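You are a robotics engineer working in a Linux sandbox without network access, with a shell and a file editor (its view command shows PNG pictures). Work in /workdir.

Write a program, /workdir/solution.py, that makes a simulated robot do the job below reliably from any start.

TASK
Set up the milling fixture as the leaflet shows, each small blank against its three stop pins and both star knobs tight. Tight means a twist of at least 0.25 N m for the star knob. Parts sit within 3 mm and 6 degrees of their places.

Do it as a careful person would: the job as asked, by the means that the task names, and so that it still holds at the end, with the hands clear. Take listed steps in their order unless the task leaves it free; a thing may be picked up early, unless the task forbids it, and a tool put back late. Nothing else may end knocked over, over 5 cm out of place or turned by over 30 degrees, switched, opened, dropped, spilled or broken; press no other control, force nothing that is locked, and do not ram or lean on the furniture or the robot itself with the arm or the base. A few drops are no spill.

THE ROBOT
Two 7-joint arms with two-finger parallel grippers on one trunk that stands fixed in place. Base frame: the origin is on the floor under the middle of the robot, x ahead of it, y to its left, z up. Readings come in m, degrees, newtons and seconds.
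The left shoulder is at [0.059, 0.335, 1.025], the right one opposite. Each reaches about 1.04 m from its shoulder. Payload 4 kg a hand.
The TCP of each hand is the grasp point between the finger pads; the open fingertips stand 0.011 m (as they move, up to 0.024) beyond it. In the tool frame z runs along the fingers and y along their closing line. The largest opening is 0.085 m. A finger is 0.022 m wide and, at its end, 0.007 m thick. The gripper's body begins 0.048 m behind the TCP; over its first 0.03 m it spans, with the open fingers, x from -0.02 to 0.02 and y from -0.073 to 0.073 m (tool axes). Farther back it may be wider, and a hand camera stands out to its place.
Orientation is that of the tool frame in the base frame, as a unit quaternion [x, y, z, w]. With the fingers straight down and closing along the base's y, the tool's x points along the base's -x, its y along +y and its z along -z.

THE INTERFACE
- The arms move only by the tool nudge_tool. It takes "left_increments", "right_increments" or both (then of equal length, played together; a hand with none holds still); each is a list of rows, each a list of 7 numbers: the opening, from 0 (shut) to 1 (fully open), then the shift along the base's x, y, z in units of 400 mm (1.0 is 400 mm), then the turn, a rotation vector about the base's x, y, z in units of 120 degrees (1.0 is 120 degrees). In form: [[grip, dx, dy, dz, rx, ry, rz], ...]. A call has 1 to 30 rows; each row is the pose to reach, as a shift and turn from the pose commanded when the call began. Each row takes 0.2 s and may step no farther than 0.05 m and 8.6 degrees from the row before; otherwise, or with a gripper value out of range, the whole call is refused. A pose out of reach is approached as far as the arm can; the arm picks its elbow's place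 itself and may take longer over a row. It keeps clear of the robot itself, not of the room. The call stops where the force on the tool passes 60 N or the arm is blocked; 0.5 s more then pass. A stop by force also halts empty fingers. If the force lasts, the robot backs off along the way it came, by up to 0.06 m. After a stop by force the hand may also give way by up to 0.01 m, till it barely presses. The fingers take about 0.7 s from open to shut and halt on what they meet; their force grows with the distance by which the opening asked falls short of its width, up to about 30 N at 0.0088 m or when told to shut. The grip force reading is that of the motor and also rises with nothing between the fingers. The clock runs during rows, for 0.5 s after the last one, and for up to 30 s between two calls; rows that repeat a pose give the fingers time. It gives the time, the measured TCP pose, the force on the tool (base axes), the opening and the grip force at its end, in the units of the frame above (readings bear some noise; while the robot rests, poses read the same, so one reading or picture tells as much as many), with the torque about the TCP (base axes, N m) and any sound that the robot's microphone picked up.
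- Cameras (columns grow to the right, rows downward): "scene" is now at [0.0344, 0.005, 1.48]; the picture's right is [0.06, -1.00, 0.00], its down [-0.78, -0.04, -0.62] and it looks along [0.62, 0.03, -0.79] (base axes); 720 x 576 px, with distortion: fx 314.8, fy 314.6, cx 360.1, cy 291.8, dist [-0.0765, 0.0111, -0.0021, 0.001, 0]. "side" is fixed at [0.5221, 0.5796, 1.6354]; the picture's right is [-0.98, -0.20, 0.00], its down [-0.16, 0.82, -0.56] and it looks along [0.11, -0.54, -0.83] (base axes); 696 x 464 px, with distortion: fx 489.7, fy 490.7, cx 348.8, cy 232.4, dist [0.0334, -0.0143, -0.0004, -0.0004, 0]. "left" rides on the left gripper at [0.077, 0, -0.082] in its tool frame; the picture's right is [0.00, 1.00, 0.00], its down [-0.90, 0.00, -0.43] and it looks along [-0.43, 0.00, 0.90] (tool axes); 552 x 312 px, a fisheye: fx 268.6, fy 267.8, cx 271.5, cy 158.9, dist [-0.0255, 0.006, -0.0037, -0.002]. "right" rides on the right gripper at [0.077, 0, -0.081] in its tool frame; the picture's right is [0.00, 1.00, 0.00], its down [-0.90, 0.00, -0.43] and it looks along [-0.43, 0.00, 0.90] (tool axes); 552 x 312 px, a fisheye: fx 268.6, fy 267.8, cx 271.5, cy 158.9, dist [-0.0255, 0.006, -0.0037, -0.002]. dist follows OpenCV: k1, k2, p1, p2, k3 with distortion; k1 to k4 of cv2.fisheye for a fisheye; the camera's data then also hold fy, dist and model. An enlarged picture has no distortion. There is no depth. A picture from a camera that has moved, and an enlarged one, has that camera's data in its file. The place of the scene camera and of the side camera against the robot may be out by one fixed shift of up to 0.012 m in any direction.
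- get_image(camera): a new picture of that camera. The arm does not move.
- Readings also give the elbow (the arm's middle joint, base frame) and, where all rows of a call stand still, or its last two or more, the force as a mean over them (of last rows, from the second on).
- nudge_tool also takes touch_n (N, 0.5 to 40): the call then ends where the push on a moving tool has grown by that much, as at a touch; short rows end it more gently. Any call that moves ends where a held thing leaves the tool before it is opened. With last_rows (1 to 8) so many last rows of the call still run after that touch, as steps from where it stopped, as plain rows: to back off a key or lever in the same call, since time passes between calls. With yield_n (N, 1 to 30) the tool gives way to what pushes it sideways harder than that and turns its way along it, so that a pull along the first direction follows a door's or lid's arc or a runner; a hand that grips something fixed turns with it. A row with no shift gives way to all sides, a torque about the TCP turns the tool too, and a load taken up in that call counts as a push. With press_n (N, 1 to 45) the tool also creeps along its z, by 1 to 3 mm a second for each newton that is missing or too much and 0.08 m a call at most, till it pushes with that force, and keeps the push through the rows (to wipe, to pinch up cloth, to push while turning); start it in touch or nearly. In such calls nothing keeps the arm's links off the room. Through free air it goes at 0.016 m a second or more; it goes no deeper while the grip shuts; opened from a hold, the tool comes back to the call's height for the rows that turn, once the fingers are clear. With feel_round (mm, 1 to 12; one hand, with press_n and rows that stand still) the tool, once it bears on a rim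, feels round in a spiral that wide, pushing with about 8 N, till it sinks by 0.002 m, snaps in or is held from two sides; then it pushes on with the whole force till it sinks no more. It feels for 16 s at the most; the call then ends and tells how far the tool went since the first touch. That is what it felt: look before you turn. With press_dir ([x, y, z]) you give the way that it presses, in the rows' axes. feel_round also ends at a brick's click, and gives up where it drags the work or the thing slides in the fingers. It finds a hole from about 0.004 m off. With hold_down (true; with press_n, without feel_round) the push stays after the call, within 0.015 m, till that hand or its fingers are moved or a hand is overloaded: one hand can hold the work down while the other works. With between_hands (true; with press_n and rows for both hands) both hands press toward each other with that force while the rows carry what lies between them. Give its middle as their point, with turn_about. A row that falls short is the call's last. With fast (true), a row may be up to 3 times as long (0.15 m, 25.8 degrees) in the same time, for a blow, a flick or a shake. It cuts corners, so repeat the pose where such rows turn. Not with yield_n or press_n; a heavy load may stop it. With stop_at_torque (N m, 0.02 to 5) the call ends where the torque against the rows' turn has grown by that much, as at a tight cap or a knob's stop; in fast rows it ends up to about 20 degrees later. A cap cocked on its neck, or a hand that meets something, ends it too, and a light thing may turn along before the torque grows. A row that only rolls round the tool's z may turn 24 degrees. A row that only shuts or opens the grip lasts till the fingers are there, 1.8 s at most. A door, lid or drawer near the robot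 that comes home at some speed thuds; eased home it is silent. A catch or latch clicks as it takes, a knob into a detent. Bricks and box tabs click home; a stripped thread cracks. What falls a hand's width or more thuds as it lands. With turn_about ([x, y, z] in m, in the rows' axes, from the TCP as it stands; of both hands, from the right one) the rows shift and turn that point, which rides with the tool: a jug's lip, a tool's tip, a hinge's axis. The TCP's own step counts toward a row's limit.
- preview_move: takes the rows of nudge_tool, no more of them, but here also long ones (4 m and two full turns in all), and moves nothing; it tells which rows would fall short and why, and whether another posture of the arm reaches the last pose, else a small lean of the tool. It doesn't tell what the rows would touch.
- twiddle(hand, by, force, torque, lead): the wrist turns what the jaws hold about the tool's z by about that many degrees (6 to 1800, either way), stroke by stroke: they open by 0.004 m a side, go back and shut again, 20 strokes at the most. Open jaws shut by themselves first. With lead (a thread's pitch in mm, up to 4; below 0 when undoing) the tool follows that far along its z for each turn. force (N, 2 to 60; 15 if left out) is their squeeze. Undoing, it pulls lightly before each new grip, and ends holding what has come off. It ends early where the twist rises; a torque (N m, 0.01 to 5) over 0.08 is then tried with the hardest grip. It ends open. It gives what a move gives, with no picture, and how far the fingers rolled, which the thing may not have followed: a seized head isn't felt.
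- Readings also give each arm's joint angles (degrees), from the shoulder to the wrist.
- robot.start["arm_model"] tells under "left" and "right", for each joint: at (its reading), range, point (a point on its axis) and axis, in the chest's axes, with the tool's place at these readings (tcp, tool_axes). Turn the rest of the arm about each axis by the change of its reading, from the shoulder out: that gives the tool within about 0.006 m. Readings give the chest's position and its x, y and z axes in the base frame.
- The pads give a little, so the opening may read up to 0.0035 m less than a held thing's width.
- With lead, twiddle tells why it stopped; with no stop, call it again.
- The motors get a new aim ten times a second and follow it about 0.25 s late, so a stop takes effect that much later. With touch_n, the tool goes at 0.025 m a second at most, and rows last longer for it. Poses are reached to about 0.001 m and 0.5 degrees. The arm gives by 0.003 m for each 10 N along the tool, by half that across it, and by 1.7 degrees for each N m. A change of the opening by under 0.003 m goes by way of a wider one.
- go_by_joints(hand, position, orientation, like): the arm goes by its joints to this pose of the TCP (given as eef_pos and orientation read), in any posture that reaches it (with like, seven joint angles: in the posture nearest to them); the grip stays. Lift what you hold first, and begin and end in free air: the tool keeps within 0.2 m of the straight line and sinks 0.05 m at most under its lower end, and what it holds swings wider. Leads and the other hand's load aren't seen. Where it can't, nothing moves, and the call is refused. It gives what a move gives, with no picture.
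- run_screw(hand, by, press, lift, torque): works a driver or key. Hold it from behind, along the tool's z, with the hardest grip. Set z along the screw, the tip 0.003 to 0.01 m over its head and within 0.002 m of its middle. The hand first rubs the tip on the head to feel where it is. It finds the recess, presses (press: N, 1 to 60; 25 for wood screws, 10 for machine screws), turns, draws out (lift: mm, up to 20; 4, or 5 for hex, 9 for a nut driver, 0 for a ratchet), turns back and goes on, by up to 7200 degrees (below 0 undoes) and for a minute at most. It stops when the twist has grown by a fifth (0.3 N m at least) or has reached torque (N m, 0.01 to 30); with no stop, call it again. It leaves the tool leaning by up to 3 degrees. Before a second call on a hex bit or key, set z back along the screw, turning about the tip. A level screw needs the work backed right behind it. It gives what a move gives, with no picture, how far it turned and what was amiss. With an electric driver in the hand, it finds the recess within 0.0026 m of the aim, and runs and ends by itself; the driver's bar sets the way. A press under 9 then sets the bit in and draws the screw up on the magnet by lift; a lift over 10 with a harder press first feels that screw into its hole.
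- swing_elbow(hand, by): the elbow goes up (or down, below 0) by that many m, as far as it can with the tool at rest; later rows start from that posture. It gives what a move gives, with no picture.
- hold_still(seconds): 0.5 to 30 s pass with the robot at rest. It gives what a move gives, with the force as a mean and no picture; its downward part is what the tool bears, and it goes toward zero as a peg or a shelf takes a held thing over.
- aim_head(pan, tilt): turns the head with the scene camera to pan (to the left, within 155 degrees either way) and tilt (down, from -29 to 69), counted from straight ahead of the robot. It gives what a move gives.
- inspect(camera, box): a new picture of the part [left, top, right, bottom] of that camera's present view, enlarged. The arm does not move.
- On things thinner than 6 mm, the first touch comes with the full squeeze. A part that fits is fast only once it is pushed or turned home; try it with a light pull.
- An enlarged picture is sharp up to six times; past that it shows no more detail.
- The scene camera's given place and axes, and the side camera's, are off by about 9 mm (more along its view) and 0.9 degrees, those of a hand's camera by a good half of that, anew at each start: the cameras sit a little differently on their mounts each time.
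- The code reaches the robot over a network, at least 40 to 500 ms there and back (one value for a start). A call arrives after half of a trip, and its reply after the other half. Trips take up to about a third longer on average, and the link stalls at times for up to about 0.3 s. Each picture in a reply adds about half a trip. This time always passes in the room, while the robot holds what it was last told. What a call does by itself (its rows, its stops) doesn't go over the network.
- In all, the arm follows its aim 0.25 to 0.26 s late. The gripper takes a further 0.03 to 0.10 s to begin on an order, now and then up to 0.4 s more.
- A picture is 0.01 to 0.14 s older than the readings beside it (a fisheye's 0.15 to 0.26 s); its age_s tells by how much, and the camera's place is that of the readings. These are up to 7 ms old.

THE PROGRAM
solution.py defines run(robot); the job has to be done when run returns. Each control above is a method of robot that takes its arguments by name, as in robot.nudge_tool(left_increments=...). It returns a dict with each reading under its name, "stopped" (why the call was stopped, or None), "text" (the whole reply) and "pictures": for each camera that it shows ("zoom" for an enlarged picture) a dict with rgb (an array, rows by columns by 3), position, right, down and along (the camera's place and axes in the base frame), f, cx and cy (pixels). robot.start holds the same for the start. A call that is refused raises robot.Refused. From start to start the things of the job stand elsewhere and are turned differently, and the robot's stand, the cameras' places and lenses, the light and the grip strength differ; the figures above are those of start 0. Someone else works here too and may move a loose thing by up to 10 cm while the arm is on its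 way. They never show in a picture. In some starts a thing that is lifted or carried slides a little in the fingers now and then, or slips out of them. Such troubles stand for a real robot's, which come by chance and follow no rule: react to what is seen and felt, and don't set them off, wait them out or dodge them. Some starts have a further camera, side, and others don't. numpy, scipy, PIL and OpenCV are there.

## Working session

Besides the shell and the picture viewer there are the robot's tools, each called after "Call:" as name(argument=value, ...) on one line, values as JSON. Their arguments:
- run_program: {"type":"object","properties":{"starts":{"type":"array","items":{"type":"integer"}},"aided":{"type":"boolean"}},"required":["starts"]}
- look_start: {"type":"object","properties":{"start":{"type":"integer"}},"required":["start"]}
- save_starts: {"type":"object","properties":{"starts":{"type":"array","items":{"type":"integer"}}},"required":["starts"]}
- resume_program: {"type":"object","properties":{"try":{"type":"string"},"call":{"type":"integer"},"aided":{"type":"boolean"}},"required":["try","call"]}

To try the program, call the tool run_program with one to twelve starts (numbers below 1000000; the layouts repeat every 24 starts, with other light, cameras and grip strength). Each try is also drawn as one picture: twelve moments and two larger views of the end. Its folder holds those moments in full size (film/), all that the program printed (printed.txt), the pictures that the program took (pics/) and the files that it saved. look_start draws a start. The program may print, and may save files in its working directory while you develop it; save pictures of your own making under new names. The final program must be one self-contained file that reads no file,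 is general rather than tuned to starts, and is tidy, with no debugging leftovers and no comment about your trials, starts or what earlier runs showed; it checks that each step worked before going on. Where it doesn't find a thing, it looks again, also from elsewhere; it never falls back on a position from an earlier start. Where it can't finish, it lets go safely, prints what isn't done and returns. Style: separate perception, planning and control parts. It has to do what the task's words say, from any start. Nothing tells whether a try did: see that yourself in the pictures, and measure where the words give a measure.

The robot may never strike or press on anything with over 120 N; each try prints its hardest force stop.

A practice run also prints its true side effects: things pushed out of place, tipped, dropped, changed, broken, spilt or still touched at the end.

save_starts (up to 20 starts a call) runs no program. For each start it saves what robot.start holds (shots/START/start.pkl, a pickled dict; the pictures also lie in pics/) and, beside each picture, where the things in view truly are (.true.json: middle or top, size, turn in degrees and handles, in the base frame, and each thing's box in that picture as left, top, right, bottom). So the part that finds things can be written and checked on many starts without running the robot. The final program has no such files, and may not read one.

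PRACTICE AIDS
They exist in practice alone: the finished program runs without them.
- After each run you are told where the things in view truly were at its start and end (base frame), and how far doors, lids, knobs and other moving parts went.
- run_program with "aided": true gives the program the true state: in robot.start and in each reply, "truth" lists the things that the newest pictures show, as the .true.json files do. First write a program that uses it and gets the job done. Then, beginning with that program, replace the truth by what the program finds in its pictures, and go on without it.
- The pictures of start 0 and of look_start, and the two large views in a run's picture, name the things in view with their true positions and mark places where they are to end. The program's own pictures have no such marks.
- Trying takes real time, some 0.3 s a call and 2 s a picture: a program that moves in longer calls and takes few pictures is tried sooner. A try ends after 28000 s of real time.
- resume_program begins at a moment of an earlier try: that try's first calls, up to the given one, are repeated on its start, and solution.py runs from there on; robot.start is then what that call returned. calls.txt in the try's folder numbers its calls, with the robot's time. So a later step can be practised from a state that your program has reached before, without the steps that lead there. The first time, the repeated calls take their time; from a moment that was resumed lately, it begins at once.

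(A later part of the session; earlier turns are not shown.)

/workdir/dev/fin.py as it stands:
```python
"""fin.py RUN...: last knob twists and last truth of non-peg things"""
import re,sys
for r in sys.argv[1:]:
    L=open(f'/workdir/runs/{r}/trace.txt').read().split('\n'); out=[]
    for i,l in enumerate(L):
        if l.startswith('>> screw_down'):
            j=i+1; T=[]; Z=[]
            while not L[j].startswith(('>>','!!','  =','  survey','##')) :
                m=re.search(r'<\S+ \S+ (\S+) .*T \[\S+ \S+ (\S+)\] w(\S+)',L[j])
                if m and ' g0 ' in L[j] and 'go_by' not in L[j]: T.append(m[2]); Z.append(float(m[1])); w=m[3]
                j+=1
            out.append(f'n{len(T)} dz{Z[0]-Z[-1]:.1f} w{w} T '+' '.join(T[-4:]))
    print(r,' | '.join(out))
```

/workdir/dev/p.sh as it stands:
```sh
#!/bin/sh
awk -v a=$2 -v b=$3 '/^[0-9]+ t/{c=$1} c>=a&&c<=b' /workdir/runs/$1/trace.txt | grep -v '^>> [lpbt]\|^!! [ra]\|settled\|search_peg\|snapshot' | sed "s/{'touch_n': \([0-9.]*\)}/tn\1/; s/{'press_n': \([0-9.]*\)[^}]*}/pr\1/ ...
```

Call:
run_program(starts=[120,121,123,125,126,127,128,129,130,131], aided=true)

```text
start 120: the program ran to its end; ended at 1596 s after 686 calls; force stops 0; side effects: none; picture: runs/033_start120/film.png
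truly, at the start (base frame, m): rest button middle [0.57, 0.342, 0.759], turned -76.0 degrees; rest button middle [0.581, 0.297, 0.759], turned -76.0 degrees; rest button middle [0.592, 0.253, 0.759], turned -76.0 degrees; rest button middle [0.614, 0.353, 0.759], turned -76.0 degrees; rest button middle [0.625, 0.308, 0.759], turned -76.0 degrees; rest button middle [0.636, 0.264, 0.759], turned -76.0 degrees; stop pin middle [0.548, -0.147, 0.767], turned -81.0 degrees; stop pin middle [0.555, -0.193, 0.767], turned -81.0 degrees; stop pin middle [0.563, -0.238, 0.767], turned -81.0 degrees; stop pin middle [0.594, -0.14, 0.767], turned -81.0 degrees; stop pin middle [0.601, -0.185, 0.767], turned -81.0 degrees; stop pin middle [0.608, -0.231, 0.767], turned -81.0 degrees; small blank middle [0.802, 0.229, 0.75], turned -87.0 degrees; bridge clamp middle [0.843, 0.314, 0.747], turned 28.0 degrees; thick washer middle [0.569, 0.07, 0.754], turned -105.0 degrees; small blank middle [0.742, -0.128, 0.75], turned -92.0 degrees
truly, at the end (base frame, m): rest button middle [0.723, -0.014, 0.764], turned -60.0 degrees; rest button middle [0.755, 0.08, 0.764], turned -106.0 degrees; rest button middle [0.689, 0.08, 0.764], turned -61.0 degrees; rest button middle [0.689, 0.0, 0.764], turned -61.0 degrees; rest button middle [0.755, 0.0, 0.764], turned -61.0 degrees; rest button middle [0.723, 0.094, 0.764], turned -106.0 degrees; stop pin middle [0.759, 0.112, 0.773], turned -29.0 degrees; stop pin middle [0.759, -0.033, 0.773], turned -76.0 degrees; stop pin middle [0.782, 0.084, 0.773], turned -59.0 degrees; stop pin middle [0.689, -0.033, 0.773], turned 18.0 degrees; stop pin middle [0.781, -0.004, 0.773], turned -60.0 degrees; stop pin middle [0.689, 0.113, 0.773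], turned -47.0 degrees; small blank middle [0.726, 0.084, 0.786], turned -90.0 degrees; bridge clamp middle [0.693, 0.039, 0.803], turned -90.0 degrees; thick washer middle [0.757, 0.04, 0.812], turned -121.0 degrees; small blank middle [0.725, -0.004, 0.786], turned -90.0 degrees
Trying again, as a rest button slipped out of the fingers.
Trying again, as a stop pin slipped out of the fingers.
Trying again, as a stop pin slipped out of the fingers.
Trying again, as a bridge clamp slipped out of the fingers.
Trying again, as a thick washer slipped out of the fingers.
The fixture is set up.
real 2076s cpu 72s

start 121: the program ran to its end; ended at 1335 s after 593 calls; force stops 0; side effects: none; picture: runs/033_start121/film.png
truly, at the start (base frame, m): rest button middle [0.583, 0.357, 0.759], turned -94.0 degrees; rest button middle [0.579, 0.311, 0.759], turned -94.0 degrees; rest button middle [0.576, 0.265, 0.759], turned -94.0 degrees; rest button middle [0.629, 0.353, 0.759], turned -94.0 degrees; rest button middle [0.625, 0.308, 0.759], turned -94.0 degrees; rest button middle [0.622, 0.262, 0.759], turned -94.0 degrees; stop pin middle [0.562, -0.176, 0.767], turned -80.0 degrees; stop pin middle [0.57, -0.221, 0.767], turned -80.0 degrees; stop pin middle [0.578, -0.267, 0.767], turned -80.0 degrees; stop pin middle [0.607, -0.168, 0.767], turned -80.0 degrees; stop pin middle [0.615, -0.213, 0.767], turned -80.0 degrees; stop pin middle [0.624, -0.259, 0.767], turned -80.0 degrees; small blank middle [0.726, 0.21, 0.75], turned -88.0 degrees; bridge clamp middle [0.753, 0.302, 0.747], turned 25.0 degrees; thick washer middle [0.568, 0.083, 0.754], turned -102.0 degrees; small blank middle [0.73, -0.174, 0.75], turned -96.0 degrees
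truly, at the end (base frame, m): rest button middle [0.689, 0.08, 0.765], turned -105.0 degrees; rest button middle [0.723, -0.014, 0.765], turned -75.0 degrees; rest button middle [0.755, 0.08, 0.765], turned -120.0 degrees; rest button middle [0.723, 0.094, 0.765], turned 59.0 degrees; rest button middle [0.755, 0.0, 0.765], turned -75.0 degrees; rest button middle [0.689, 0.0, 0.765], turned -75.0 degrees; stop pin middle [0.759, 0.113, 0.773], turned -44.0 degrees; stop pin middle [0.759, -0.033, 0.773], turned 169.0 degrees; stop pin middle [0.689, -0.033, 0.773], turned 153.0 degrees; stop pin middle [0.689, 0.112, 0.773], turned -70.0 degrees; stop pin middle [0.781, 0.084, 0.773], turned -45.0 degrees; stop pin middle [0.781, -0.004, 0.773], turned -68.0 degrees; small blank middle [0.725, 0.084, 0.786], turned -90.0 degrees; bridge clamp middle [0.757, 0.039, 0.803], turned -90.0 degrees; thick washer middle [0.757, 0.04, 0.812], turned -120.0 degrees; small blank middle [0.725, -0.005, 0.786], turned -90.0 degrees
Trying again, as a rest button slipped out of the fingers.
Trying again, as a stop pin slipped out of the fingers.
Trying again, as a stop pin slipped out of the fingers.
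Trying again, as a stop pin slipped out of the fingers.
Trying again, as a stop pin slipped out of the fingers.
Trying again, as a small blank slipped out of the fingers.
Trying again, as the small blank does not lie snug against its pins.
Trying again, as the bridge clamp is not where it should be.
Trying again, as a thick washer slipped out of the fingers.
Trying again, as no thick washer lies where it can be taken.
Trying again, as no thick washer lies where it can be taken.
Trying again, as no thick washer lies where it can be taken.
Trying again, as no thick washer lies where it can be taken.
Trying again, as no thick washer lies where it can be taken.
Trying again, as no thick washer lies where it can be taken.
Trying again, as no thick washer lies where it can be taken.
Trying again, as no thick washer lies where it can be taken.
Trying again, as no thick washer lies where it can be taken.
Trying again, as no thick washer lies where it can be taken.
Trying again, as no thick washer lies where it can be taken.
Trying again, as no thick washer lies where it can be taken.
Trying again, as no thick washer lies where it can be taken.
Stopped, as a thick washer could not be fitted. Not fitted: 1 x thick washer, 2 x star knob
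real 2111s cpu 370s

start 123: the program ran to its end; ended at 1394 s after 738 calls; force stops 0; side effects: none; picture: runs/033_start123/film.png
truly, at the start (base frame, m): rest button middle [0.572, 0.35, 0.759], turned -78.0 degrees; rest button middle [0.581, 0.305, 0.759], turned -78.0 degrees; rest button middle [0.591, 0.26, 0.759], turned -78.0 degrees; rest button middle [0.617, 0.359, 0.759], turned -78.0 degrees; rest button middle [0.627, 0.314, 0.759], turned -78.0 degrees; rest button middle [0.636, 0.269, 0.759], turned -78.0 degrees; stop pin middle [0.545, -0.161, 0.767], turned -86.0 degrees; stop pin middle [0.549, -0.206, 0.767], turned -86.0 degrees; stop pin middle [0.552, -0.252, 0.767], turned -86.0 degrees; stop pin middle [0.591, -0.157, 0.767], turned -86.0 degrees; stop pin middle [0.594, -0.203, 0.767], turned -86.0 degrees; stop pin middle [0.598, -0.249, 0.767], turned -86.0 degrees; small blank middle [0.773, 0.219, 0.75], turned -108.0 degrees; bridge clamp middle [0.796, 0.354, 0.747], turned -11.0 degrees; thick washer middle [0.609, 0.07, 0.754], turned -97.0 degrees; small blank middle [0.798, -0.132, 0.75], turned -99.0 degrees
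truly, at the end (base frame, m): rest button middle [0.723, 0.094, 0.765], turned -106.0 degrees; rest button middle [0.755, 0.0, 0.765], turned -61.0 degrees; rest button middle [0.755, 0.08, 0.765], turned -107.0 degrees; rest button middle [0.689, 0.08, 0.765], turned -73.0 degrees; rest button middle [0.723, -0.014, 0.765], turned -61.0 degrees; rest button middle [0.689, 0.0, 0.765], turned -60.0 degrees; stop pin middle [0.781, 0.084, 0.773], turned -60.0 degrees; stop pin middle [0.781, -0.004, 0.773], turned -75.0 degrees; stop pin middle [0.537, -0.326, 0.746], turned -3.0 degrees; stop pin middle [0.759, 0.112, 0.773], turned -60.0 degrees; stop pin middle [0.689, -0.032, 0.773], turned -95.0 degrees; stop pin middle [0.689, 0.112, 0.773], turned -45.0 degrees; small blank middle [0.773, 0.219, 0.75], turned -108.0 degrees; bridge clamp middle [0.796, 0.354, 0.747], turned -11.0 degrees; thick washer middle [0.609, 0.07, 0.754], turned -97.0 degrees; small blank middle [0.798, -0.132, 0.75], turned -99.0 degrees
Trying again, as a rest button slipped out of the fingers.
Trying again, as a stop pin slipped out of the fingers.
Trying again, as a stop pin slipped out of the fingers.
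Trying again, as no stop pin lies where it can be taken.
Trying again, as no stop pin lies where it can be taken.
Trying again, as no stop pin lies where it can be taken.
Trying again, as no stop pin lies where it can be taken.
Trying again, as no stop pin lies where it can be taken.
Trying again, as no stop pin lies where it can be taken.
Trying again, as no stop pin lies where it can be taken.
Trying again, as no stop pin lies where it can be taken.
Trying again, as no stop pin lies where it can be taken.
Trying again, as no stop pin lies where it can be taken.
Stopped, as a stop pin could not be fitted. Not fitted: 1 x stop pin, 2 x small blank, 2 x bridge clamp, 2 x thick washer, 2 x star knob
real 1918s cpu 107s

start 125: the program ran to its end; ended at 1388 s after 785 calls; force stops 0; side effects: none; picture: runs/033_start125/film.png
truly, at the start (base frame, m): rest button middle [0.583, 0.333, 0.759], turned -103.0 degrees; rest button middle [0.573, 0.288, 0.759], turned -103.0 degrees; rest button middle [0.563, 0.244, 0.759], turned -103.0 degrees; rest button middle [0.628, 0.323, 0.759], turned -103.0 degrees; rest button middle [0.618, 0.278, 0.759], turned -103.0 degrees; rest button middle [0.608, 0.234, 0.759], turned -103.0 degrees; stop pin middle [0.643, -0.128, 0.767], turned -92.0 degrees; stop pin middle [0.642, -0.174, 0.767], turned -92.0 degrees; stop pin middle [0.64, -0.22, 0.767], turned -92.0 degrees; stop pin middle [0.689, -0.13, 0.767], turned -92.0 degrees; stop pin middle [0.688, -0.176, 0.767], turned -92.0 degrees; stop pin middle [0.686, -0.222, 0.767], turned -92.0 degrees; small blank middle [0.862, 0.225, 0.75], turned -119.0 degrees; bridge clamp middle [0.721, 0.282, 0.747], turned 35.0 degrees; thick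 washer middle [0.57, 0.054, 0.754], turned -69.0 degrees; small blank middle [0.859, -0.148, 0.75], turned -118.0 degrees
truly, at the end (base frame, m): rest button middle [0.723, -0.014, 0.764], turned -89.0 degrees; rest button middle [0.689, 0.08, 0.765], turned -119.0 degrees; rest button middle [0.723, 0.094, 0.764], turned -71.0 degrees; rest button middle [0.689, 0.0, 0.765], turned -90.0 degrees; rest button middle [0.755, 0.08, 0.764], turned -124.0 degrees; rest button middle [0.755, 0.0, 0.764], turned -137.0 degrees; stop pin middle [0.689, 0.112, 0.773], turned 130.0 degrees; stop pin middle [0.689, -0.033, 0.773], turned -45.0 degrees; stop pin middle [0.782, -0.004, 0.773], turned -66.0 degrees; stop pin middle [0.759, 0.112, 0.773], turned -46.0 degrees; stop pin middle [0.781, 0.084, 0.773], turned -58.0 degrees; stop pin middle [0.759, -0.032, 0.773], turned -90.0 degrees; small blank middle [0.725, 0.084, 0.786], turned -90.0 degrees; bridge clamp middle [0.757, 0.041, 0.803], turned -90.0 degrees; thick washer middle [0.692, 0.04, 0.813], turned -60.0 degrees; small blank middle [0.726, -0.004, 0.786], turned -90.0 degrees
Trying again, as a rest button slipped out of the fingers.
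Trying again, as a stop pin slipped out of the fingers.
Trying again, as a stop pin slipped out of the fingers.
Trying again, as a bridge clamp slipped out of the fingers.
Trying again, as a star knob slipped out of the fingers.
The fixture is set up.
real 2023s cpu 69s

start 126: the program ran to its end; ended at 1414 s after 703 calls; force stops 0; side effects: none; picture: runs/033_start126/film.png
truly, at the start (base frame, m): rest button middle [0.611, 0.323, 0.759], turned -101.0 degrees; rest button middle [0.602, 0.278, 0.759], turned -101.0 degrees; rest button middle [0.593, 0.233, 0.759], turned -101.0 degrees; rest button middle [0.656, 0.314, 0.759], turned -101.0 degrees; rest button middle [0.647, 0.269, 0.759], turned -101.0 degrees; rest button middle [0.639, 0.224, 0.759], turned -101.0 degrees; stop pin middle [0.54, -0.139, 0.767], turned -88.0 degrees; stop pin middle [0.542, -0.185, 0.767], turned -88.0 degrees; stop pin middle [0.543, -0.231, 0.767], turned -88.0 degrees; stop pin middle [0.586, -0.138, 0.767], turned -88.0 degrees; stop pin middle [0.587, -0.184, 0.767], turned -88.0 degrees; stop pin middle [0.589, -0.23, 0.767], turned -88.0 degrees; small blank middle [0.794, 0.184, 0.75], turned -98.0 degrees; bridge clamp middle [0.853, 0.286, 0.747], turned 32.0 degrees; thick washer middle [0.585, 0.047, 0.754], turned -104.0 degrees; small blank middle [0.702, -0.149, 0.75], turned -110.0 degrees
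truly, at the end (base frame, m): rest button middle [0.723, 0.094, 0.764], turned -134.0 degrees; rest button middle [0.755, 0.08, 0.764], turned -93.0 degrees; rest button middle [0.723, -0.014, 0.764], turned -135.0 degrees; rest button middle [0.689, 0.08, 0.765], turned -120.0 degrees; rest button middle [0.689, 0.0, 0.765], turned -75.0 degrees; rest button middle [0.755, 0.0, 0.764], turned -135.0 degrees; stop pin middle [0.782, 0.084, 0.773], turned -60.0 degrees; stop pin middle [0.689, 0.112, 0.773], turned -59.0 degrees; stop pin middle [0.689, -0.032, 0.773], turned -87.0 degrees; stop pin middle [0.759, 0.113, 0.773], turned -34.0 degrees; stop pin middle [0.781, -0.004, 0.773], turned 45.0 degrees; stop pin middle [0.759, -0.032, 0.773], turned -89.0 degrees; small blank middle [0.725, -0.004, 0.786], turned -90.0 degrees; bridge clamp middle [0.757, 0.041, 0.803], turned -90.0 degrees; thick washer middle [0.757, 0.04, 0.812], turned -120.0 degrees; small blank middle [0.726, 0.085, 0.786], turned -90.0 degrees
Trying again, as a rest button slipped out of the fingers.
Trying again, as a stop pin slipped out of the fingers.
Trying again, as a stop pin slipped out of the fingers.
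Trying again, as a small blank slipped out of the fingers.
Trying again, as the small blank does not lie snug against its pins.
Trying again, as a bridge clamp slipped out of the fingers.
The fixture is set up.
real 2030s cpu 66s

start 127: the program ran to its end; ended at 2414 s after 1239 calls; force stops 0; side effects: none; picture: runs/033_start127/film.png
truly, at the start (base frame, m): rest button middle [0.642, 0.379, 0.759], turned -93.0 degrees; rest button middle [0.639, 0.333, 0.759], turned -93.0 degrees; rest button middle [0.637, 0.288, 0.759], turned -93.0 degrees; rest button middle [0.688, 0.377, 0.759], turned -93.0 degrees; rest button middle [0.685, 0.331, 0.759], turned -93.0 degrees; rest button middle [0.683, 0.285, 0.759], turned -93.0 degrees; stop pin middle [0.581, -0.16, 0.767], turned -99.0 degrees; stop pin middle [0.574, -0.205, 0.767], turned -99.0 degrees; stop pin middle [0.566, -0.251, 0.767], turned -99.0 degrees; stop pin middle [0.626, -0.167, 0.767], turned -99.0 degrees; stop pin middle [0.619, -0.213, 0.767], turned -99.0 degrees; stop pin middle [0.612, -0.258, 0.767], turned -99.0 degrees; small blank middle [0.888, 0.214, 0.75], turned -126.0 degrees; bridge clamp middle [0.855, 0.343, 0.747], turned -14.0 degrees; thick washer middle [0.595, 0.059, 0.754], turned -121.0 degrees; small blank middle [0.719, -0.162, 0.75], turned -87.0 degrees
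truly, at the end (base frame, m): rest button middle [0.723, 0.094, 0.764], turned -22.0 degrees; rest button middle [0.755, 0.08, 0.764], turned -121.0 degrees; rest button middle [0.723, -0.014, 0.764], turned -74.0 degrees; rest button middle [0.689, 0.08, 0.765], turned -122.0 degrees; rest button middle [0.689, 0.0, 0.765], turned -75.0 degrees; rest button middle [0.755, 0.0, 0.764], turned -74.0 degrees; stop pin middle [0.759, 0.113, 0.773], turned -56.0 degrees; stop pin middle [0.689, 0.112, 0.773], turned -79.0 degrees; stop pin middle [0.781, 0.084, 0.773], turned -56.0 degrees; stop pin middle [0.782, -0.004, 0.773], turned -111.0 degrees; stop pin middle [0.759, -0.032, 0.773], turned -90.0 degrees; stop pin middle [0.689, -0.033, 0.773], turned 153.0 degrees; small blank middle [0.726, -0.004, 0.786], turned -90.0 degrees; bridge clamp middle [0.758, 0.04, 0.803], turned -90.0 degrees; thick washer middle [0.693, 0.04, 0.813], turned -119.0 degrees; small blank middle [0.725, 0.085, 0.786], turned -89.0 degrees
Trying again, as a rest button slipped out of the fingers.
Trying again, as a stop pin slipped out of the fingers.
Trying again, as a stop pin slipped out of the fingers.
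Trying again, as a small blank slipped out of the fingers.
Trying again, as the small blank did not come down on its buttons.
Trying again, as the small blank is not where it should be.
Trying again, as no small blank lies where it can be taken.
Trying again, as the small blank is not where it should be.
Trying again, as the small blank is not where it should be.
Trying again, as the bridge clamp is not where it should be.
Trying again, as a bridge clamp slipped out of the fingers.
Trying again, as the star knob does not bear squarely on its stud.
Trying again, as a star knob slipped out of the fingers.
The fixture is set up.
real 2860s cpu 102s

start 128: the program ran to its end; ended at 1604 s after 782 calls; force stops 0; side effects: none; picture: runs/033_start128/film.png
truly, at the start (base frame, m): rest button middle [0.592, 0.301, 0.759], turned -74.0 degrees; rest button middle [0.605, 0.256, 0.759], turned -74.0 degrees; rest button middle [0.618, 0.212, 0.759], turned -74.0 degrees; rest button middle [0.637, 0.313, 0.759], turned -74.0 degrees; rest button middle [0.649, 0.269, 0.759], turned -74.0 degrees; rest button middle [0.662, 0.225, 0.759], turned -74.0 degrees; stop pin middle [0.565, -0.168, 0.767], turned -74.0 degrees; stop pin middle [0.578, -0.212, 0.767], turned -74.0 degrees; stop pin middle [0.591, -0.256, 0.767], turned -74.0 degrees; stop pin middle [0.609, -0.155, 0.767], turned -74.0 degrees; stop pin middle [0.622, -0.199, 0.767], turned -74.0 degrees; stop pin middle [0.636, -0.243, 0.767], turned -74.0 degrees; small blank middle [0.762, 0.237, 0.75], turned -92.0 degrees; bridge clamp middle [0.76, 0.34, 0.747], turned -31.0 degrees; thick washer middle [0.57, 0.044, 0.754], turned -90.0 degrees; small blank middle [0.787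, -0.151, 0.75], turned -110.0 degrees
truly, at the end (base frame, m): rest button middle [0.755, 0.08, 0.764], turned -106.0 degrees; rest button middle [0.723, 0.094, 0.764], turned -102.0 degrees; rest button middle [0.755, 0.0, 0.764], turned -104.0 degrees; rest button middle [0.689, 0.0, 0.764], turned -131.0 degrees; rest button middle [0.689, 0.08, 0.764], turned -90.0 degrees; rest button middle [0.723, -0.014, 0.764], turned -105.0 degrees; stop pin middle [0.759, 0.112, 0.773], turned -45.0 degrees; stop pin middle [0.781, -0.004, 0.773], turned -162.0 degrees; stop pin middle [0.759, -0.032, 0.773], turned -61.0 degrees; stop pin middle [0.781, 0.084, 0.773], turned -45.0 degrees; stop pin middle [0.689, 0.112, 0.773], turned 40.0 degrees; stop pin middle [0.689, -0.032, 0.773], turned -16.0 degrees; small blank middle [0.725, 0.084, 0.786], turned -90.0 degrees; bridge clamp middle [0.757, 0.039, 0.803], turned -90.0 degrees; thick washer middle [0.757, 0.04, 0.812], turned -120.0 degrees; small blank middle [0.725, -0.004, 0.786], turned -90.0 degrees
Trying again, as a rest button slipped out of the fingers.
Trying again, as a stop pin slipped out of the fingers.
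Trying again, as a stop pin slipped out of the fingers.
Trying again, as a bridge clamp slipped out of the fingers.
Trying again, as a star knob slipped out of the fingers.
Trying again, as the star knob is not where it should be.
The fixture is set up.
real 2076s cpu 78s

start 129: the program ran to its end; ended at 1616 s after 863 calls; force stops 0; side effects: none; picture: runs/033_start129/film.png
truly, at the start (base frame, m): rest button middle [0.554, 0.316, 0.759], turned -86.0 degrees; rest button middle [0.557, 0.27, 0.759], turned -86.0 degrees; rest button middle [0.56, 0.224, 0.759], turned -86.0 degrees; rest button middle [0.6, 0.319, 0.759], turned -86.0 degrees; rest button middle [0.603, 0.273, 0.759], turned -86.0 degrees; rest button middle [0.606, 0.228, 0.759], turned -86.0 degrees; stop pin middle [0.602, -0.202, 0.767], turned -66.0 degrees; stop pin middle [0.62, -0.244, 0.767], turned -66.0 degrees; stop pin middle [0.639, -0.287, 0.767], turned -66.0 degrees; stop pin middle [0.644, -0.184, 0.767], turned -66.0 degrees; stop pin middle [0.663, -0.226, 0.767], turned -66.0 degrees; stop pin middle [0.681, -0.268, 0.767], turned -66.0 degrees; small blank middle [0.754, 0.222, 0.75], turned -115.0 degrees; bridge clamp middle [0.715, 0.347, 0.747], turned 2.0 degrees; thick washer middle [0.609, 0.057, 0.754], turned -81.0 degrees; small blank middle [0.842, -0.167, 0.75], turned -98.0 degrees
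truly, at the end (base frame, m): rest button middle [0.689, 0.08, 0.764], turned -119.0 degrees; rest button middle [0.723, -0.014, 0.764], turned -58.0 degrees; rest button middle [0.755, 0.0, 0.764], turned -120.0 degrees; rest button middle [0.755, 0.08, 0.764], turned -121.0 degrees; rest button middle [0.689, 0.0, 0.765], turned -62.0 degrees; rest button middle [0.723, 0.094, 0.764], turned 56.0 degrees; stop pin middle [0.689, -0.032, 0.773], turned 78.0 degrees; stop pin middle [0.689, 0.113, 0.773], turned -79.0 degrees; stop pin middle [0.759, -0.032, 0.773], turned -61.0 degrees; stop pin middle [0.759, 0.113, 0.773], turned -34.0 degrees; stop pin middle [0.781, 0.084, 0.773], turned -34.0 degrees; stop pin middle [0.781, -0.004, 0.773], turned -45.0 degrees; small blank middle [0.725, 0.085, 0.786], turned -90.0 degrees; bridge clamp middle [0.756, 0.041, 0.803], turned -90.0 degrees; thick washer middle [0.757, 0.04, 0.812], turned -119.0 degrees; small blank middle [0.725, -0.004, 0.786], turned -90.0 degrees
Trying again, as a rest button slipped out of the fingers.
Trying again, as a stop pin slipped out of the fingers.
Trying again, as a stop pin slipped out of the fingers.
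Trying again, as the small blank does not lie snug against its pins.
Trying again, as a bridge clamp slipped out of the fingers.
Trying again, as a thick washer slipped out of the fingers.
The fixture is set up.
real 2237s cpu 117s

start 130: the program ran to its end; ended at 1480 s after 819 calls; force stops 0; side effects: none; picture: runs/033_start130/film.png
truly, at the start (base frame, m): rest button middle [0.598, 0.349, 0.759], turned -115.0 degrees; rest button middle [0.578, 0.307, 0.759], turned -115.0 degrees; rest button middle [0.558, 0.266, 0.759], turned -115.0 degrees; rest button middle [0.639, 0.329, 0.759], turned -115.0 degrees; rest button middle [0.62, 0.287, 0.759], turned -115.0 degrees; rest button middle [0.6, 0.246, 0.759], turned -115.0 degrees; stop pin middle [0.577, -0.188, 0.767], turned -82.0 degrees; stop pin middle [0.583, -0.233, 0.767], turned -82.0 degrees; stop pin middle [0.589, -0.279, 0.767], turned -82.0 degrees; stop pin middle [0.622, -0.182, 0.767], turned -82.0 degrees; stop pin middle [0.629, -0.227, 0.767], turned -82.0 degrees; stop pin middle [0.635, -0.273, 0.767], turned -82.0 degrees; small blank middle [0.778, 0.249, 0.75], turned -100.0 degrees; bridge clamp middle [0.791, 0.354, 0.747], turned 24.0 degrees; thick washer middle [0.619, 0.056, 0.754], turned -88.0 degrees; small blank middle [0.766, -0.124, 0.75], turned -119.0 degrees
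truly, at the end (base frame, m): rest button middle [0.689, 0.0, 0.764], turned -104.0 degrees; rest button middle [0.689, 0.08, 0.764], turned -118.0 degrees; rest button middle [0.723, -0.014, 0.764], turned -90.0 degrees; rest button middle [0.755, 0.08, 0.764], turned -150.0 degrees; rest button middle [0.723, 0.094, 0.764], turned -131.0 degrees; rest button middle [0.755, 0.0, 0.764], turned -150.0 degrees; stop pin middle [0.759, -0.032, 0.773], turned 142.0 degrees; stop pin middle [0.781, -0.004, 0.773], turned -60.0 degrees; stop pin middle [0.781, 0.084, 0.773], turned -60.0 degrees; stop pin middle [0.759, 0.113, 0.773], turned -43.0 degrees; stop pin middle [0.689, 0.113, 0.773], turned -45.0 degrees; stop pin middle [0.689, -0.032, 0.773], turned -114.0 degrees; small blank middle [0.725, 0.085, 0.786], turned -90.0 degrees; bridge clamp middle [0.756, 0.04, 0.803], turned -89.0 degrees; thick washer middle [0.758, 0.041, 0.812], turned -120.0 degrees; small blank middle [0.725, -0.003, 0.786], turned -90.0 degrees
Trying again, as a rest button slipped out of the fingers.
Trying again, as a stop pin slipped out of the fingers.
Trying again, as a stop pin slipped out of the fingers.
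Trying again, as a stop pin slipped out of the fingers.
Trying again, as a small blank slipped out of the fingers.
Trying again, as the small blank does not lie snug against its pins.
Trying again, as the bridge clamp is not where it should be.
Trying again, as a bridge clamp slipped out of the fingers.
Trying again, as the bridge clamp is not where it should be.
The fixture is set up.
real 2037s cpu 83s

start 131: the program ran to its end; ended at 1067 s after 533 calls; force stops 0; side effects: none; picture: runs/033_start131/film.png
truly, at the start (base frame, m): rest button middle [0.556, 0.334, 0.759], turned -81.0 degrees; rest button middle [0.562, 0.288, 0.759], turned -81.0 degrees; rest button middle [0.569, 0.243, 0.759], turned -81.0 degrees; rest button middle [0.601, 0.34, 0.759], turned -81.0 degrees; rest button middle [0.608, 0.295, 0.759], turned -81.0 degrees; rest button middle [0.615, 0.249, 0.759], turned -81.0 degrees; stop pin middle [0.597, -0.183, 0.767], turned -63.0 degrees; stop pin middle [0.618, -0.224, 0.767], turned -63.0 degrees; stop pin middle [0.639, -0.265, 0.767], turned -63.0 degrees; stop pin middle [0.638, -0.162, 0.767], turned -63.0 degrees; stop pin middle [0.659, -0.203, 0.767], turned -63.0 degrees; stop pin middle [0.68, -0.244, 0.767], turned -63.0 degrees; small blank middle [0.729, 0.21, 0.75], turned -95.0 degrees; bridge clamp middle [0.725, 0.294, 0.747], turned 3.0 degrees; thick washer middle [0.543, 0.074, 0.754], turned -91.0 degrees; small blank middle [0.825, -0.162, 0.75], turned -90.0 degrees
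truly, at the end (base frame, m): rest button middle [0.755, 0.08, 0.765], turned -105.0 degrees; rest button middle [0.755, 0.0, 0.765], turned -61.0 degrees; rest button middle [0.562, 0.126, 0.748], turned 73.0 degrees; rest button middle [0.723, 0.094, 0.765], turned -106.0 degrees; rest button middle [0.723, -0.014, 0.765], turned -60.0 degrees; rest button middle [0.689, 0.0, 0.765], turned -60.0 degrees; stop pin middle [0.597, -0.183, 0.767], turned -63.0 degrees; stop pin middle [0.618, -0.224, 0.767], turned -63.0 degrees; stop pin middle [0.639, -0.265, 0.767], turned -63.0 degrees; stop pin middle [0.638, -0.162, 0.767], turned -63.0 degrees; stop pin middle [0.659, -0.203, 0.767], turned -63.0 degrees; stop pin middle [0.68, -0.244, 0.767], turned -63.0 degrees; small blank middle [0.729, 0.21, 0.75], turned -95.0 degrees; bridge clamp middle [0.725, 0.294, 0.747], turned 3.0 degrees; thick washer middle [0.543, 0.074, 0.754], turned -91.0 degrees; small blank middle [0.825, -0.162, 0.75], turned -90.0 degrees
Trying again, as a rest button slipped out of the fingers.
Trying again, as no rest button lies where it can be taken.
Trying again, as no rest button lies where it can be taken.
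Stopped, as a rest button could not be fitted. Not fitted: 1 x rest button, 6 x stop pin, 2 x small blank, 2 x bridge clamp, 2 x thick washer, 2 x star knob
real 1499s cpu 117s
```

```bash
cd /workdir/dev; python3 ev.py 033_start123 033_start131 033_start127 033_start121 | grep -v feel | cut -c1-200
```

```text
===== 033_start123
115 DROP
116 Trouble a rest button slipped out of the fingers
127 v25 (B<688 296 747 h158 t90> m17)
127    rescu l gh-180.0 gt85.0 w16 <674 440 747 h-90 t90> c3.43
153 v32 (B<672 440 747 h90 t90> m09)
153    rescu l gh180.0 gt30.0 w16 <581 305 761 h176 t0> c6.22
248 DROP
249 Trouble a stop pin slipped out of the fingers
260 v51 (P<1031 460 785 h13 t64> m83)
272 v57 (P<1023 454 769 h-4 t63> m67)
293 DROP
294 Trouble a stop pin slipped out of the fingers
305 v71 (P<668 -119 745 h55 t90> m11)
305    rescu r gh180.0 gt70.0 w12 <569 -360 745 h0 t90> c2.76
331 v78 (P<570 -358 745 h-0 t90> m11)
331    rescu r gh0.0 gt60.0 w12 <688 -32 764 h30 t0> c4.55
355 v85 (P<1031 461 783 h16 t65> m83)
367 v91 (P<1023 455 768 h-6 t61> m67)
381 Trouble no stop pin lies where it can be taken
394 v104 (P<1016 457 776 h8 t64> m83)
406 v110 (P<1031 450 784 h-11 t64> m83)
420 Trouble no stop pin lies where it can be taken
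433 v123 (P<1031 452 785 h-15 t64> m83)
445 v129 (P<1022 455 768 h-4 t60> m66)
459 Trouble no stop pin lies where it can be taken
472 v142 (P<1032 456 784 h0 t64> m83)
484 v148 (P<1031 454 786 h1 t64> m83)
498 Trouble no stop pin lies where it can be taken
523 v167 (P<1024 455 771 h-5 t72> m66)
537 Trouble no stop pin lies where it can be taken
562 v186 (P<1025 458 767 h-10 t61> m66)
576 Trouble no stop pin lies where it can be taken
589 v199 (P<1031 452 784 h-13 t61> m83)
601 v205 (P<1023 456 768 h-7 t60> m66)
615 Trouble no stop pin lies where it can be taken
640 v224 (P<1021 456 768 h-6 t57> m65)
654 Trouble no stop pin lies where it can be taken
667 v237 (P<1031 456 784 h-0 t60> m83)
679 v243 (P<1024 455 771 h-3 t73> m66)
693 Trouble no stop pin lies where it can be taken
718 v262 (P<1031 458 784 h17 t63> m83)
732 Trouble no stop pin lies where it can be taken
===== 033_start131
38 DROP
39 Trouble a rest button slipped out of the fingers
54 v21 (B<557 127 747 h155 t90> m30)
54    sweep l gh-155.8 gt51.7 w0 <515 151 747 h155 t90> c8.18
75 v29 (B<551 134 747 h141 t90> m27)
75    sweep l gh-156.6 gt49.9 w0 <500 163 747 h141 t90> c12.52
94 v36 (B<548 140 747 h-15 t90> m31)
94    sweep r gh145.9 gt78.0 w0 <521 172 747 h-15 t90> c5.89
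111 v43 (B<550 139 747 h128 t90> m28)
111    sweep r gh-147.0 gt72.3 w0 <523 171 747 h128 t90> c6.48
128 v50 (B<550 142 747 h120 t90> m30)
128    sweep r gh-160.3 gt45.2 w0 <518 180 747 h120 t90> c10.12
145 v57 (B<550 143 747 h118 t90> m32)
145    sweep r gh-149.2 gt64.6 w0 <535 183 747 h118 t90> c5.18
162 v64 (B<550 146 747 h-69 t90> m32)
162    sweep r gh-151.6 gt58.6 w0 <536 186 747 h-69 t90> c6.52
182 v72 (B<551 149 747 h105 t70> m33)
182    sweep r gh-156.3 gt41.8 w0 <534 195 747 h105 t70> c20.10
215 v86 (B<692 111 776 h64 t0>, 2)
233 v94 (B<689 0 760 h3 t0> m81)
241 v98 (B<692 -30 776 h-86 t0>, 2)
243    sweep l gh-171.6 gt19.8 w0 <535 103 747 h105 t70> c7.59
263 v107 (B<553 132 747 h131 t75> m36)
277 v113 (B<690 110 776 h79 t0>, 2)
289 v118 (B<553 132 747 h130 t75> m35)
303 v125 (B<690 -0 760 h-15 t0> m92)
311 v129 (B<692 -30 776 h10 t0>, 2)
313    sweep r gh-168.3 gt26.8 w0 <568 92 747 h130 t75> c16.25
336 v140 (B<692 109 776 h79 t0>, 2)
354 v148 (B<689 0 762 h0 t0> m95)
362 v152 (B<691 -31 776 h-135 t0>, 2)
443 v167 (B<628 343 751 h-133 t23>, 1)
453 v172 (B<690 110 776 h145 t0>, 2)
471 v180 (B<692 -32 759 h4 t0>, 2)
473 Trouble no rest button lies where it can be taken
489 v190 (B<628 344 751 h159 t19>, 1)
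497 v194 (B<762 112 758 h12 t0>, 2)
507 v199 (B<691 109 776 h25 t0>, 2)
525 v207 (B<691 -30 752 h18 t0>, 3)
527 Trouble no rest button lies where it can be taken
===== 033_start127
89 DROP
90 Trouble a rest button slipped out of the fingers
101 v24 (B<652 343 758 h-164 t0>, 1)
111 v29 (B<677 294 766 h118 t90> m13)
111    rescu l gh180.0 gt30.0 w16 <640 337 762 h-123 t0> c5.29
168 DROP
169 Trouble a stop pin slipped out of the fingers
180 v45 (P<694 -125 746 h-125 t90> m10)
180    rescu r gh-180.0 gt85.0 w12 <570 -358 746 h180 t90> c3.24
208 v52 (P<570 -357 746 h-0 t90> m10)
208    rescu r gh0.0 gt60.0 w12 <689 -30 765 h29 t0> c4.55
260 DROP
261 Trouble a stop pin slipped out of the fingers
272 v65 (P<653 -42 776 h-18 t0> m21)
272    rescu l gh180.0 gt20.0 w12 <685 290 758 h176 t0> c0.06
345 DROP
346 Trouble a small blank slipped out of the fingers
382 Trouble the small blank did not come down on its buttons
398 NotSeen the small blank is not where it should be
402 Trouble no small blank lies where it can be taken
418 NotSeen the small blank is not where it should be
493 NotSeen the bridge clamp is not where it should be
521 v142 (bridge clamp<801 357 747 h-14 t90> m03)
521    rescu l gh180.0 gt70.0 w24 <746 426 747 h15 t90> c2.52
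528 DROP
529 Trouble a bridge clamp slipped out of the fingers
557 v157 (bridge clamp<801 358 747 h-14 t90> m03)
557    rescu l gh180.0 gt70.0 w24 <746 426 747 h15 t90> c2.51
786 Trouble the star knob does not bear squarely on its stud
1185 Trouble a star knob slipped out of the fingers
===== 033_start121
90 DROP
91 Trouble a rest button slipped out of the fingers
102 v24 (B<650 196 751 h-175 t0> m17)
102    rescu l gh180.0 gt15.0 w16 <599 439 753 h-135 t65> c3.57
125 v31 (B<598 436 748 h46 t90> m13)
125    rescu l gh-0.0 gt60.0 w16 <722 93 770 h-15 t0> c5.87
180 DROP
181 Trouble a stop pin slipped out of the fingers
192 v47 (P<702 -10 771 h29 t90> m13)
192    rescu l gh-95.0 gt90.0 w40.00 <699 434 746 h90 t90> c12.58
218 v54 (P<699 434 746 h-89 t90> m10)
218    rescu l gh0.0 gt60.0 w12 <688 111 765 h-15 t0> c5.46
263 DROP
264 Trouble a stop pin slipped out of the fingers
275 v67 (P<642 -193 746 h59 t90> m11)
275    sweep r gh117.7 gt77.1 w0 <656 -232 746 h59 t90> c8.63
292 v74 (P<663 -219 746 h-135 t90> m09)
292    rescu r gh0.0 gt60.0 w12 <688 -32 769 h30 t0> c9.66
314 Trouble a stop pin slipped out of the fingers
325 v85 (P<674 -120 746 h-124 t90> m10)
325    rescu r gh0.0 gt60.0 w12 <576 265 762 h55 t0> c14.63
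331 Trouble a stop pin slipped out of the fingers
342 v92 (P<665 -121 746 h-100 t90> m10)
342    rescu r gh0.0 gt60.0 w12 <576 265 762 h55 t0> c9.39
386 DROP
387 Trouble a small blank slipped out of the fingers
450 Trouble the small blank does not lie snug against its pins
493 NotSeen the bridge clamp is not where it should be
536 DROP
537 Trouble a thick washer slipped out of the fingers
538 = find_flat view145  thick washer<674.7 35.3 765.4 h0.0 t0.0> 16.2s
538 Trouble no thick washer lies where it can be taken
538 = find_flat view149  thick washer<674.7 35.3 765.4 h0.0 t0.0> 16.9s
538 Trouble no thick washer lies where it can be taken
538 = find_flat view153  thick washer<674.7 35.3 765.4 h0.0 t0.0> 15.3s
538 Trouble no thick washer lies where it can be taken
538 = find_flat view157  thick washer<674.7 35.3 765.4 h0.0 t0.0> 15.5s
538 Trouble no thick washer lies where it can be taken
538 = find_flat view161  thick washer<674.7 35.3 765.4 h0.0 t0.0> 15.2s
538 Trouble no thick washer lies where it can be taken
538 = find_flat view165  thick washer<674.7 35.3 765.4 h0.0 t0.0> 16.5s
538 Trouble no thick washer lies where it can be taken
538 = find_flat view169  thick washer<674.7 35.3 765.4 h0.0 t0.0> 15.3s
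538 Trouble no thick washer lies where it can be taken
538 = find_flat view173  thick washer<674.7 35.3 765.4 h0.0 t0.0> 15.7s
538 Trouble no thick washer lies where it can be taken
538 = find_flat view177  thick washer<674.7 35.2 765.4 h0.0 t0.0> 15.1s
538 Trouble no thick washer lies where it can be taken
538 = find_flat view181  thick washer<674.7 35.3 765.4 h0.0 t0.0> 14.1s
538 Trouble no thick washer lies where it can be taken
538 = find_flat view185  thick washer<674.7 35.2 765.4 h0.0 t0.0> 14.0s
538 Trouble no thick washer lies where it can be taken
538 = find_flat view189  thick washer<674.7 35.3 765.4 h0.0 t0.0> 14.3s
538 Trouble no thick washer lies where it can be taken
538 = find_flat view193  thick washer<674.7 35.3 765.4 h0.0 t0.0> 14.5s
538 Trouble no thick washer lies where it can be taken
```

```bash
cd /workdir/dev; ./p.sh 033_start127 776 800 180 | grep -v "^>> \(fit\|screw_on\|grip\|take\)\|^!!" | cut -c1-170; echo ...; ./p.sh 033_start127 800 1239 400 | grep -v "^[0-9]" | grep -v "^!! \(screw_on\|fit\)" | cut -c1-170 | head -50; ./p.sh 033_start127 1178 1186 170;  python3 fin.py 033_start127
```

```text
776 r n6 g44 d[ 0. 0. 46.] <754.0 38.7 901.7 h52.5 t21.7> F [ 0.1 -0.2 0.1] T [-0.02, -0.01, 0.02] w44.0/0 
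777 r n18 g44 d[-253.8 -488.7 98.6] <499.5 -447.5 1001.0 h-14.9 t15.2> F [-0.6 -0.4 -0.1] T [-0.03, 0.02, 0.03] w44.0/0 q [-8, 12, 7, 103, -2, 49, 2] 
778 l n14 g52 d[ 68.9 -295.4 -175. ] <571.4 155.0 822.8 h-1.6 t22.0> F [ 0.6 -0.4 -0.2] T [-0.04, 0.0, 0.02] w52.1/0 q [24, 36, 2, 108, 23, 16, -42] 
 = locate view177 star knob<573.7 153.1 740.2 h16.1 t0.0> 7.00 -> (<572.8 152.7 740.2 h15.2 t0.0>, 0.83) 0.1s
780 l n11 g52 d[ -1.3 -0.4 -45.7] tn5.0 <568.7 154.5 779.8 h-2.7 t21.9> F [-0.1 0.8 1.3] T [0.02, 0.0, 0.02] w52.1/0 
781 l n2 g52 d[-0.4 -0.1 -0.8] <568.6 154.5 778.7 h-2.5 t21.9> F [0.8 0. 0.1] T [0.0, 0.0, 0.04] w52.1/0 
782 l n3 g0 d[0. 0. 0.] <568.6 154.5 778.9 h-2.5 t21.9> F [ 0.1 -0.1 0.3] T [0.0, 0.02, -0.02] w35.6/26 
783 l n3 g0 d[0. 0. 8.] <568.8 155.1 785.9 h-2.5 t21.9> F [ 0.7 -0.2 -1.5] T [0.05, 0.01, -0.02] w35.6/27 
784 l n12 g0 d[ 122.3 -109.9 87.6] <691.5 46.2 873.7 h-30.0 t21.9> F [ 0. 0.1 -0.4] T [0.03, 0.0, 0.01] w35.6/26 
785 l n3 g0 d[-0.2 -0.3 -9. ] tn4.0 <690.5 44.1 866.4 h-30.0 t21.9> F [ 0.7 -0.4 0.5] T [0.04, 0.01, -0.02] w35.6/27 STOP touch 
786 l n7 g0 d[ 0. 0. -12.] tn5.0 <690.7 42.9 865.5 h-30.2 t21.8> F [ 1.6 -1.9 -1. ] T [-0.01, -0.04, -0.02] w35.6/27 STOP touch 
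 = lower 815.70 -> 11.09 0.0s
>> empty_hands
787 l n3 g0 d[0. 0. 8.] <690.2 44.0 874.7 h-30.0 t21.9> F [-0.4 0. -0.4] T [-0.01, 0.02, 0.02] w35.6/27 
788 l n12 g0 d[-122. 111.4 -75.3] <567.3 155.9 800.3 h-2.5 t21.8> F [-0.2 -0.1 -0.8] T [-0.03, -0.01, -0.02] w35.6/27 
789 l n4 g0 d[ 0.2 -0.2 -9.3] tn4.0 <567.9 154.1 789.6 h-2.5 t21.8> F [-0.3 0.5 -0.5] T [0.0, 0.01, 0.02] w35.6/27 
790 l n2 g0 d[ 0.6 0.3 -0.2] <569.0 154.5 789.7 h-2.5 t21.8> F [-0.4 0.8 0.2] T [-0.02, 0.04, -0.03] w35.6/27 
791 l n7 g0 d[ 0. 0. -10.8] tn4.0 <568.8 155.8 782.9 h-2.5 t21.8> F [-0.7 -0.3 0.7] T [-0.01, -0.01, -0.01] w35.6/27 STOP touch 
792 l n4 g0 d[ 0. 0. -4.] tn6.0 <569.8 155.4 783.2 h-2.5 t21.8> F [ 0.1 0.3 -0.2] T [0.04, -0.04, 0.0] w35.6/27 STOP touch 
 = lower 740.20 (4.00, 6.00) -> 4.29 0.0s
793 l n3 g43 d[0. 0. 0.] <569.8 155.4 783.2 h-2.5 t21.8> F [-0. -0. 0.1] T [0.0, -0.03, 0.01] w42.5/0 
794 l n6 g43 d[ 0. 0. 46.] <569.1 156.3 829.5 h-2.5 t21.8> F [ 0. -0.1 0.4] T [-0.01, -0.01, -0.01] w42.5/0 
795 l n12 g43 d[-69.7 294.5 170.8] <499.7 450.2 1000.7 h14.9 t14.9> F [-0.1 0.3 0.3] T [-0.01, -0.01, -0.01] w42.5/0 
 survey (view178, view179) rack<666.9 338.4 740.2 h86.9 t0.0> rack<597.2 -205.0 740.2 h80.9 t0.0> star knob<574.2 155.5 740.2 h15.9 t0.0> washer tray<581.1 35.2 740.2 h59
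 = locate view180 star knob<757.5 41.0 815.7 h-0.1 t0.0> 3.00 -> (<756.4 41.0 815.7 h7.5 t0.0>, 1.00) 0.0s
 = locate view180 star knob<693.5 41.1 815.7 h-0.1 t0.0> 3.00 -> (<690.4 40.3 815.7 h-4.5 t0.0>, 0.10) 0.0s
 = locate view180 star knob<693.5 41.1 815.7 h-0.1 t0.0> 10.00 -> (<681.4 47.2 815.7 h-35.5 t0.0>, 0.26) 0.1s
 = locate view180 star knob<693.5 41.1 815.7 h-0.1 t0.0> 20.00 -> (<682.0 35.1 815.7 h43.0 t0.0>, 0.18) 0.1s
>> advance [1]
799 l n12 g52 d[ 69.6 -293. -175.3] <569.8 155.7 823.8 h-2.0 t22.0> F [ 0.4 -0.3 -0.6] T [-0.03, -0.03, -0.02] w52.3/0 
 = locate view181 star knob<574.2 155.5 740.2 h15.9 t0.0> 7.00 -> (<573.4 155.2 740.2 h15.5 t0.0>, 0.83) 0.1s

...
 = lower 815.70 -> 9.77 0.0s
>> screw_down <693.5 41.1 815.7 h-0.1 t0.0>
!! screw_down Trouble a star knob slipped out of the fingers
>> empty_hands
 survey (view182, view183) rack<666.9 338.4 740.2 h86.9 t0.0> rack<597.2 -204.9 740.2 h80.9 t0.0> washer tray<581.1 35.2 740.2 h59.1 t0.0> thick washer<566.2 10.3 752.2 h
 = locate view184 star knob<693.5 41.1 815.7 h-0.1 t0.0> 3.00 -> (<694.9 41.3 815.7 h-15.7 t0.0>, 0.90) 0.0s
>> advance [1]
>> fit Transfer('right', star knob<694.9 41.3 815.7 h-15.7 t0.0>, <-3.9 -3.0 38.6 h54.0 t22.0>, 36, <693.5 41.1 815.7 h-24.1 t0.0>, 0.02, 16) star knob<693.5 41.1 815.7 h
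>> screw_on Transfer('right', star knob<694.9 41.3 815.7 h-15.7 t0.0>, <-3.9 -3.0 38.6 h54.0 t22.0>, 36, <693.5 41.1 815.7 h-24.1 t0.0>, 0.02, 16) star knob<693.5 41.1 81
>> grip Transfer('right', star knob<694.9 41.3 815.7 h-15.7 t0.0>, <-3.9 -3.0 38.6 h54.0 t22.0>, 36, <693.5 41.1 815.7 h-24.1 t0.0>, 0.02, 16) [52]
 = locate view185 star knob<694.9 41.3 815.7 h-15.7 t0.0> 7.00 -> (<693.0 40.8 815.7 h-18.5 t0.0>, 1.00) 0.1s
>> screw_down <693.5 41.1 815.7 h-0.1 t0.0>
 survey (view186, view187) rack<666.9 338.4 740.2 h86.9 t0.0> rack<597.2 -205.0 740.2 h80.9 t0.0> washer tray<581.1 35.2 740.2 h59.2 t0.0> thick washer<566.2 10.3 752.2 h
 = locate view188 star knob<693.5 41.1 815.7 h-0.1 t0.0> 3.00 -> (<693.4 41.3 815.7 h-24.7 t0.0>, 0.94) 0.0s

1178 l n11 g0 d[4.4 4.1 0. ] {'stop_at_torque': 0.35} <692.8 43.6 854.7 h-66.2 t21.9> F [ -2.2 -28.5 0. ] T [-0.27, 0.0, 0.02] w35.6/27 
1179 l n2 g48 d[0. 0. 0.] <693.0 42.6 854.8 h-66.2 t21.9> F [-0.1 -0.2 0.1] T [-0.02, -0.04, 0.02] w48.4/0 
1180 l n10 g48 d[-4.5 -0.6 0.6] <692.8 48.0 852.4 h5.8 t20.3> F [ 2.4 -25.1 -5.5] T [-0.18, 0.06, 0.0] w52.7/11 
1181 l n2 g0 d[0. 0. 0.] <693.7 39.8 854.5 h5.9 t20.5> F [ 6.1 -31. -2.7] T [-0.37, 0.0, 0.05] w36.2/27 
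1182 l n11 g0 d[4.4 4.1 0. ] {'stop_at_torque': 0.35} <691.1 42.0 854.5 h-66.4 t22.2> F [ -1.7 -34.7 -0.1] T [-0.43, -0.14, -0.05] w36.2/27 
1183 l n2 g48 d[0. 0. 0.] <701.5 79.7 853.1 h-65.3 t20.1> F [-2.1 -4.5 -0.3] T [0.06, 0.06, -0.1] w49.0/0 
1184 l n10 g48 d[-4.4 -4.1 0. ] <697.6 73.2 855.5 h6.6 t20.9> F [-0.4 3.2 3.6] T [-0.02, 0.03, 0.01] w51.0/0 
1185 l n2 g0 d[0. 0. 0.] <696.1 70.2 853.4 h6.2 t20.6> F [-0.1 0.5 0.9] T [0.02, -0.02, 0.01] w0.0/21 
!! screw_down Trouble a star knob slipped out of the fingers
!! screw_on Trouble a star knob slipped out of the fingers
!! fit Trouble a star knob slipped out of the fingers
>> empty_hands
1186 l n16 g0 d[-196.1 379.8 146.6] <502.0 449.7 999.6 h15.2 t14.7> F [-0.5 0.3 0.1] T [0.0, -0.01, -0.01] w0.0/21 q [-3, 13, 14, 102, -4, 49, 4] 
 survey (view182, view183) rack<666.9 338.4 740.2 h86.9 t0.0> rack<597.2 -204.9 740.2 h80.9 t0.0> washer tray<581.1 35.2 740.2 h59.1 t0.0> thick washer<566.2 10.3 752.2 h
 = locate view184 star knob<693.5 41.1 815.7 h-0.1 t0.0> 3.00 -> (<694.9 41.3 815.7 h-15.7 t0.0>, 0.90) 0.0s
>> advance [1]
>> fit Transfer('right', star knob<694.9 41.3 815.7 h-15.7 t0.0>, <-3.9 -3.0 38.6 h54.0 t22.0>, 36, <693.5 41.1 815.7 h-24.1 t0.0>, 0.02, 16) star knob<693.5 41.1 815.7 h
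>> screw_on Transfer('right', star knob<694.9 41.3 815.7 h-15.7 t0.0>, <-3.9 -3.0 38.6 h54.0 t22.0>, 36, <693.5 41.1 815.7 h-24.1 t0.0>, 0.02, 16) star knob<693.5 41.1 81
>> grip Transfer('right', star knob<694.9 41.3 815.7 h-15.7 t0.0>, <-3.9 -3.0 38.6 h54.0 t22.0>, 36, <693.5 41.1 815.7 h-24.1 t0.0>, 0.02, 16) [52]

033_start127 n59 dz5.9 w36.8/27 T 0.04 0.34 0.5 0.45 | n188 dz10.7 w0.0/21 T 0.02 0.05 -0.05 0.01 | n27 dz-1.1 w36.8/26 T 0.2 0.2 0.45 0.37
```

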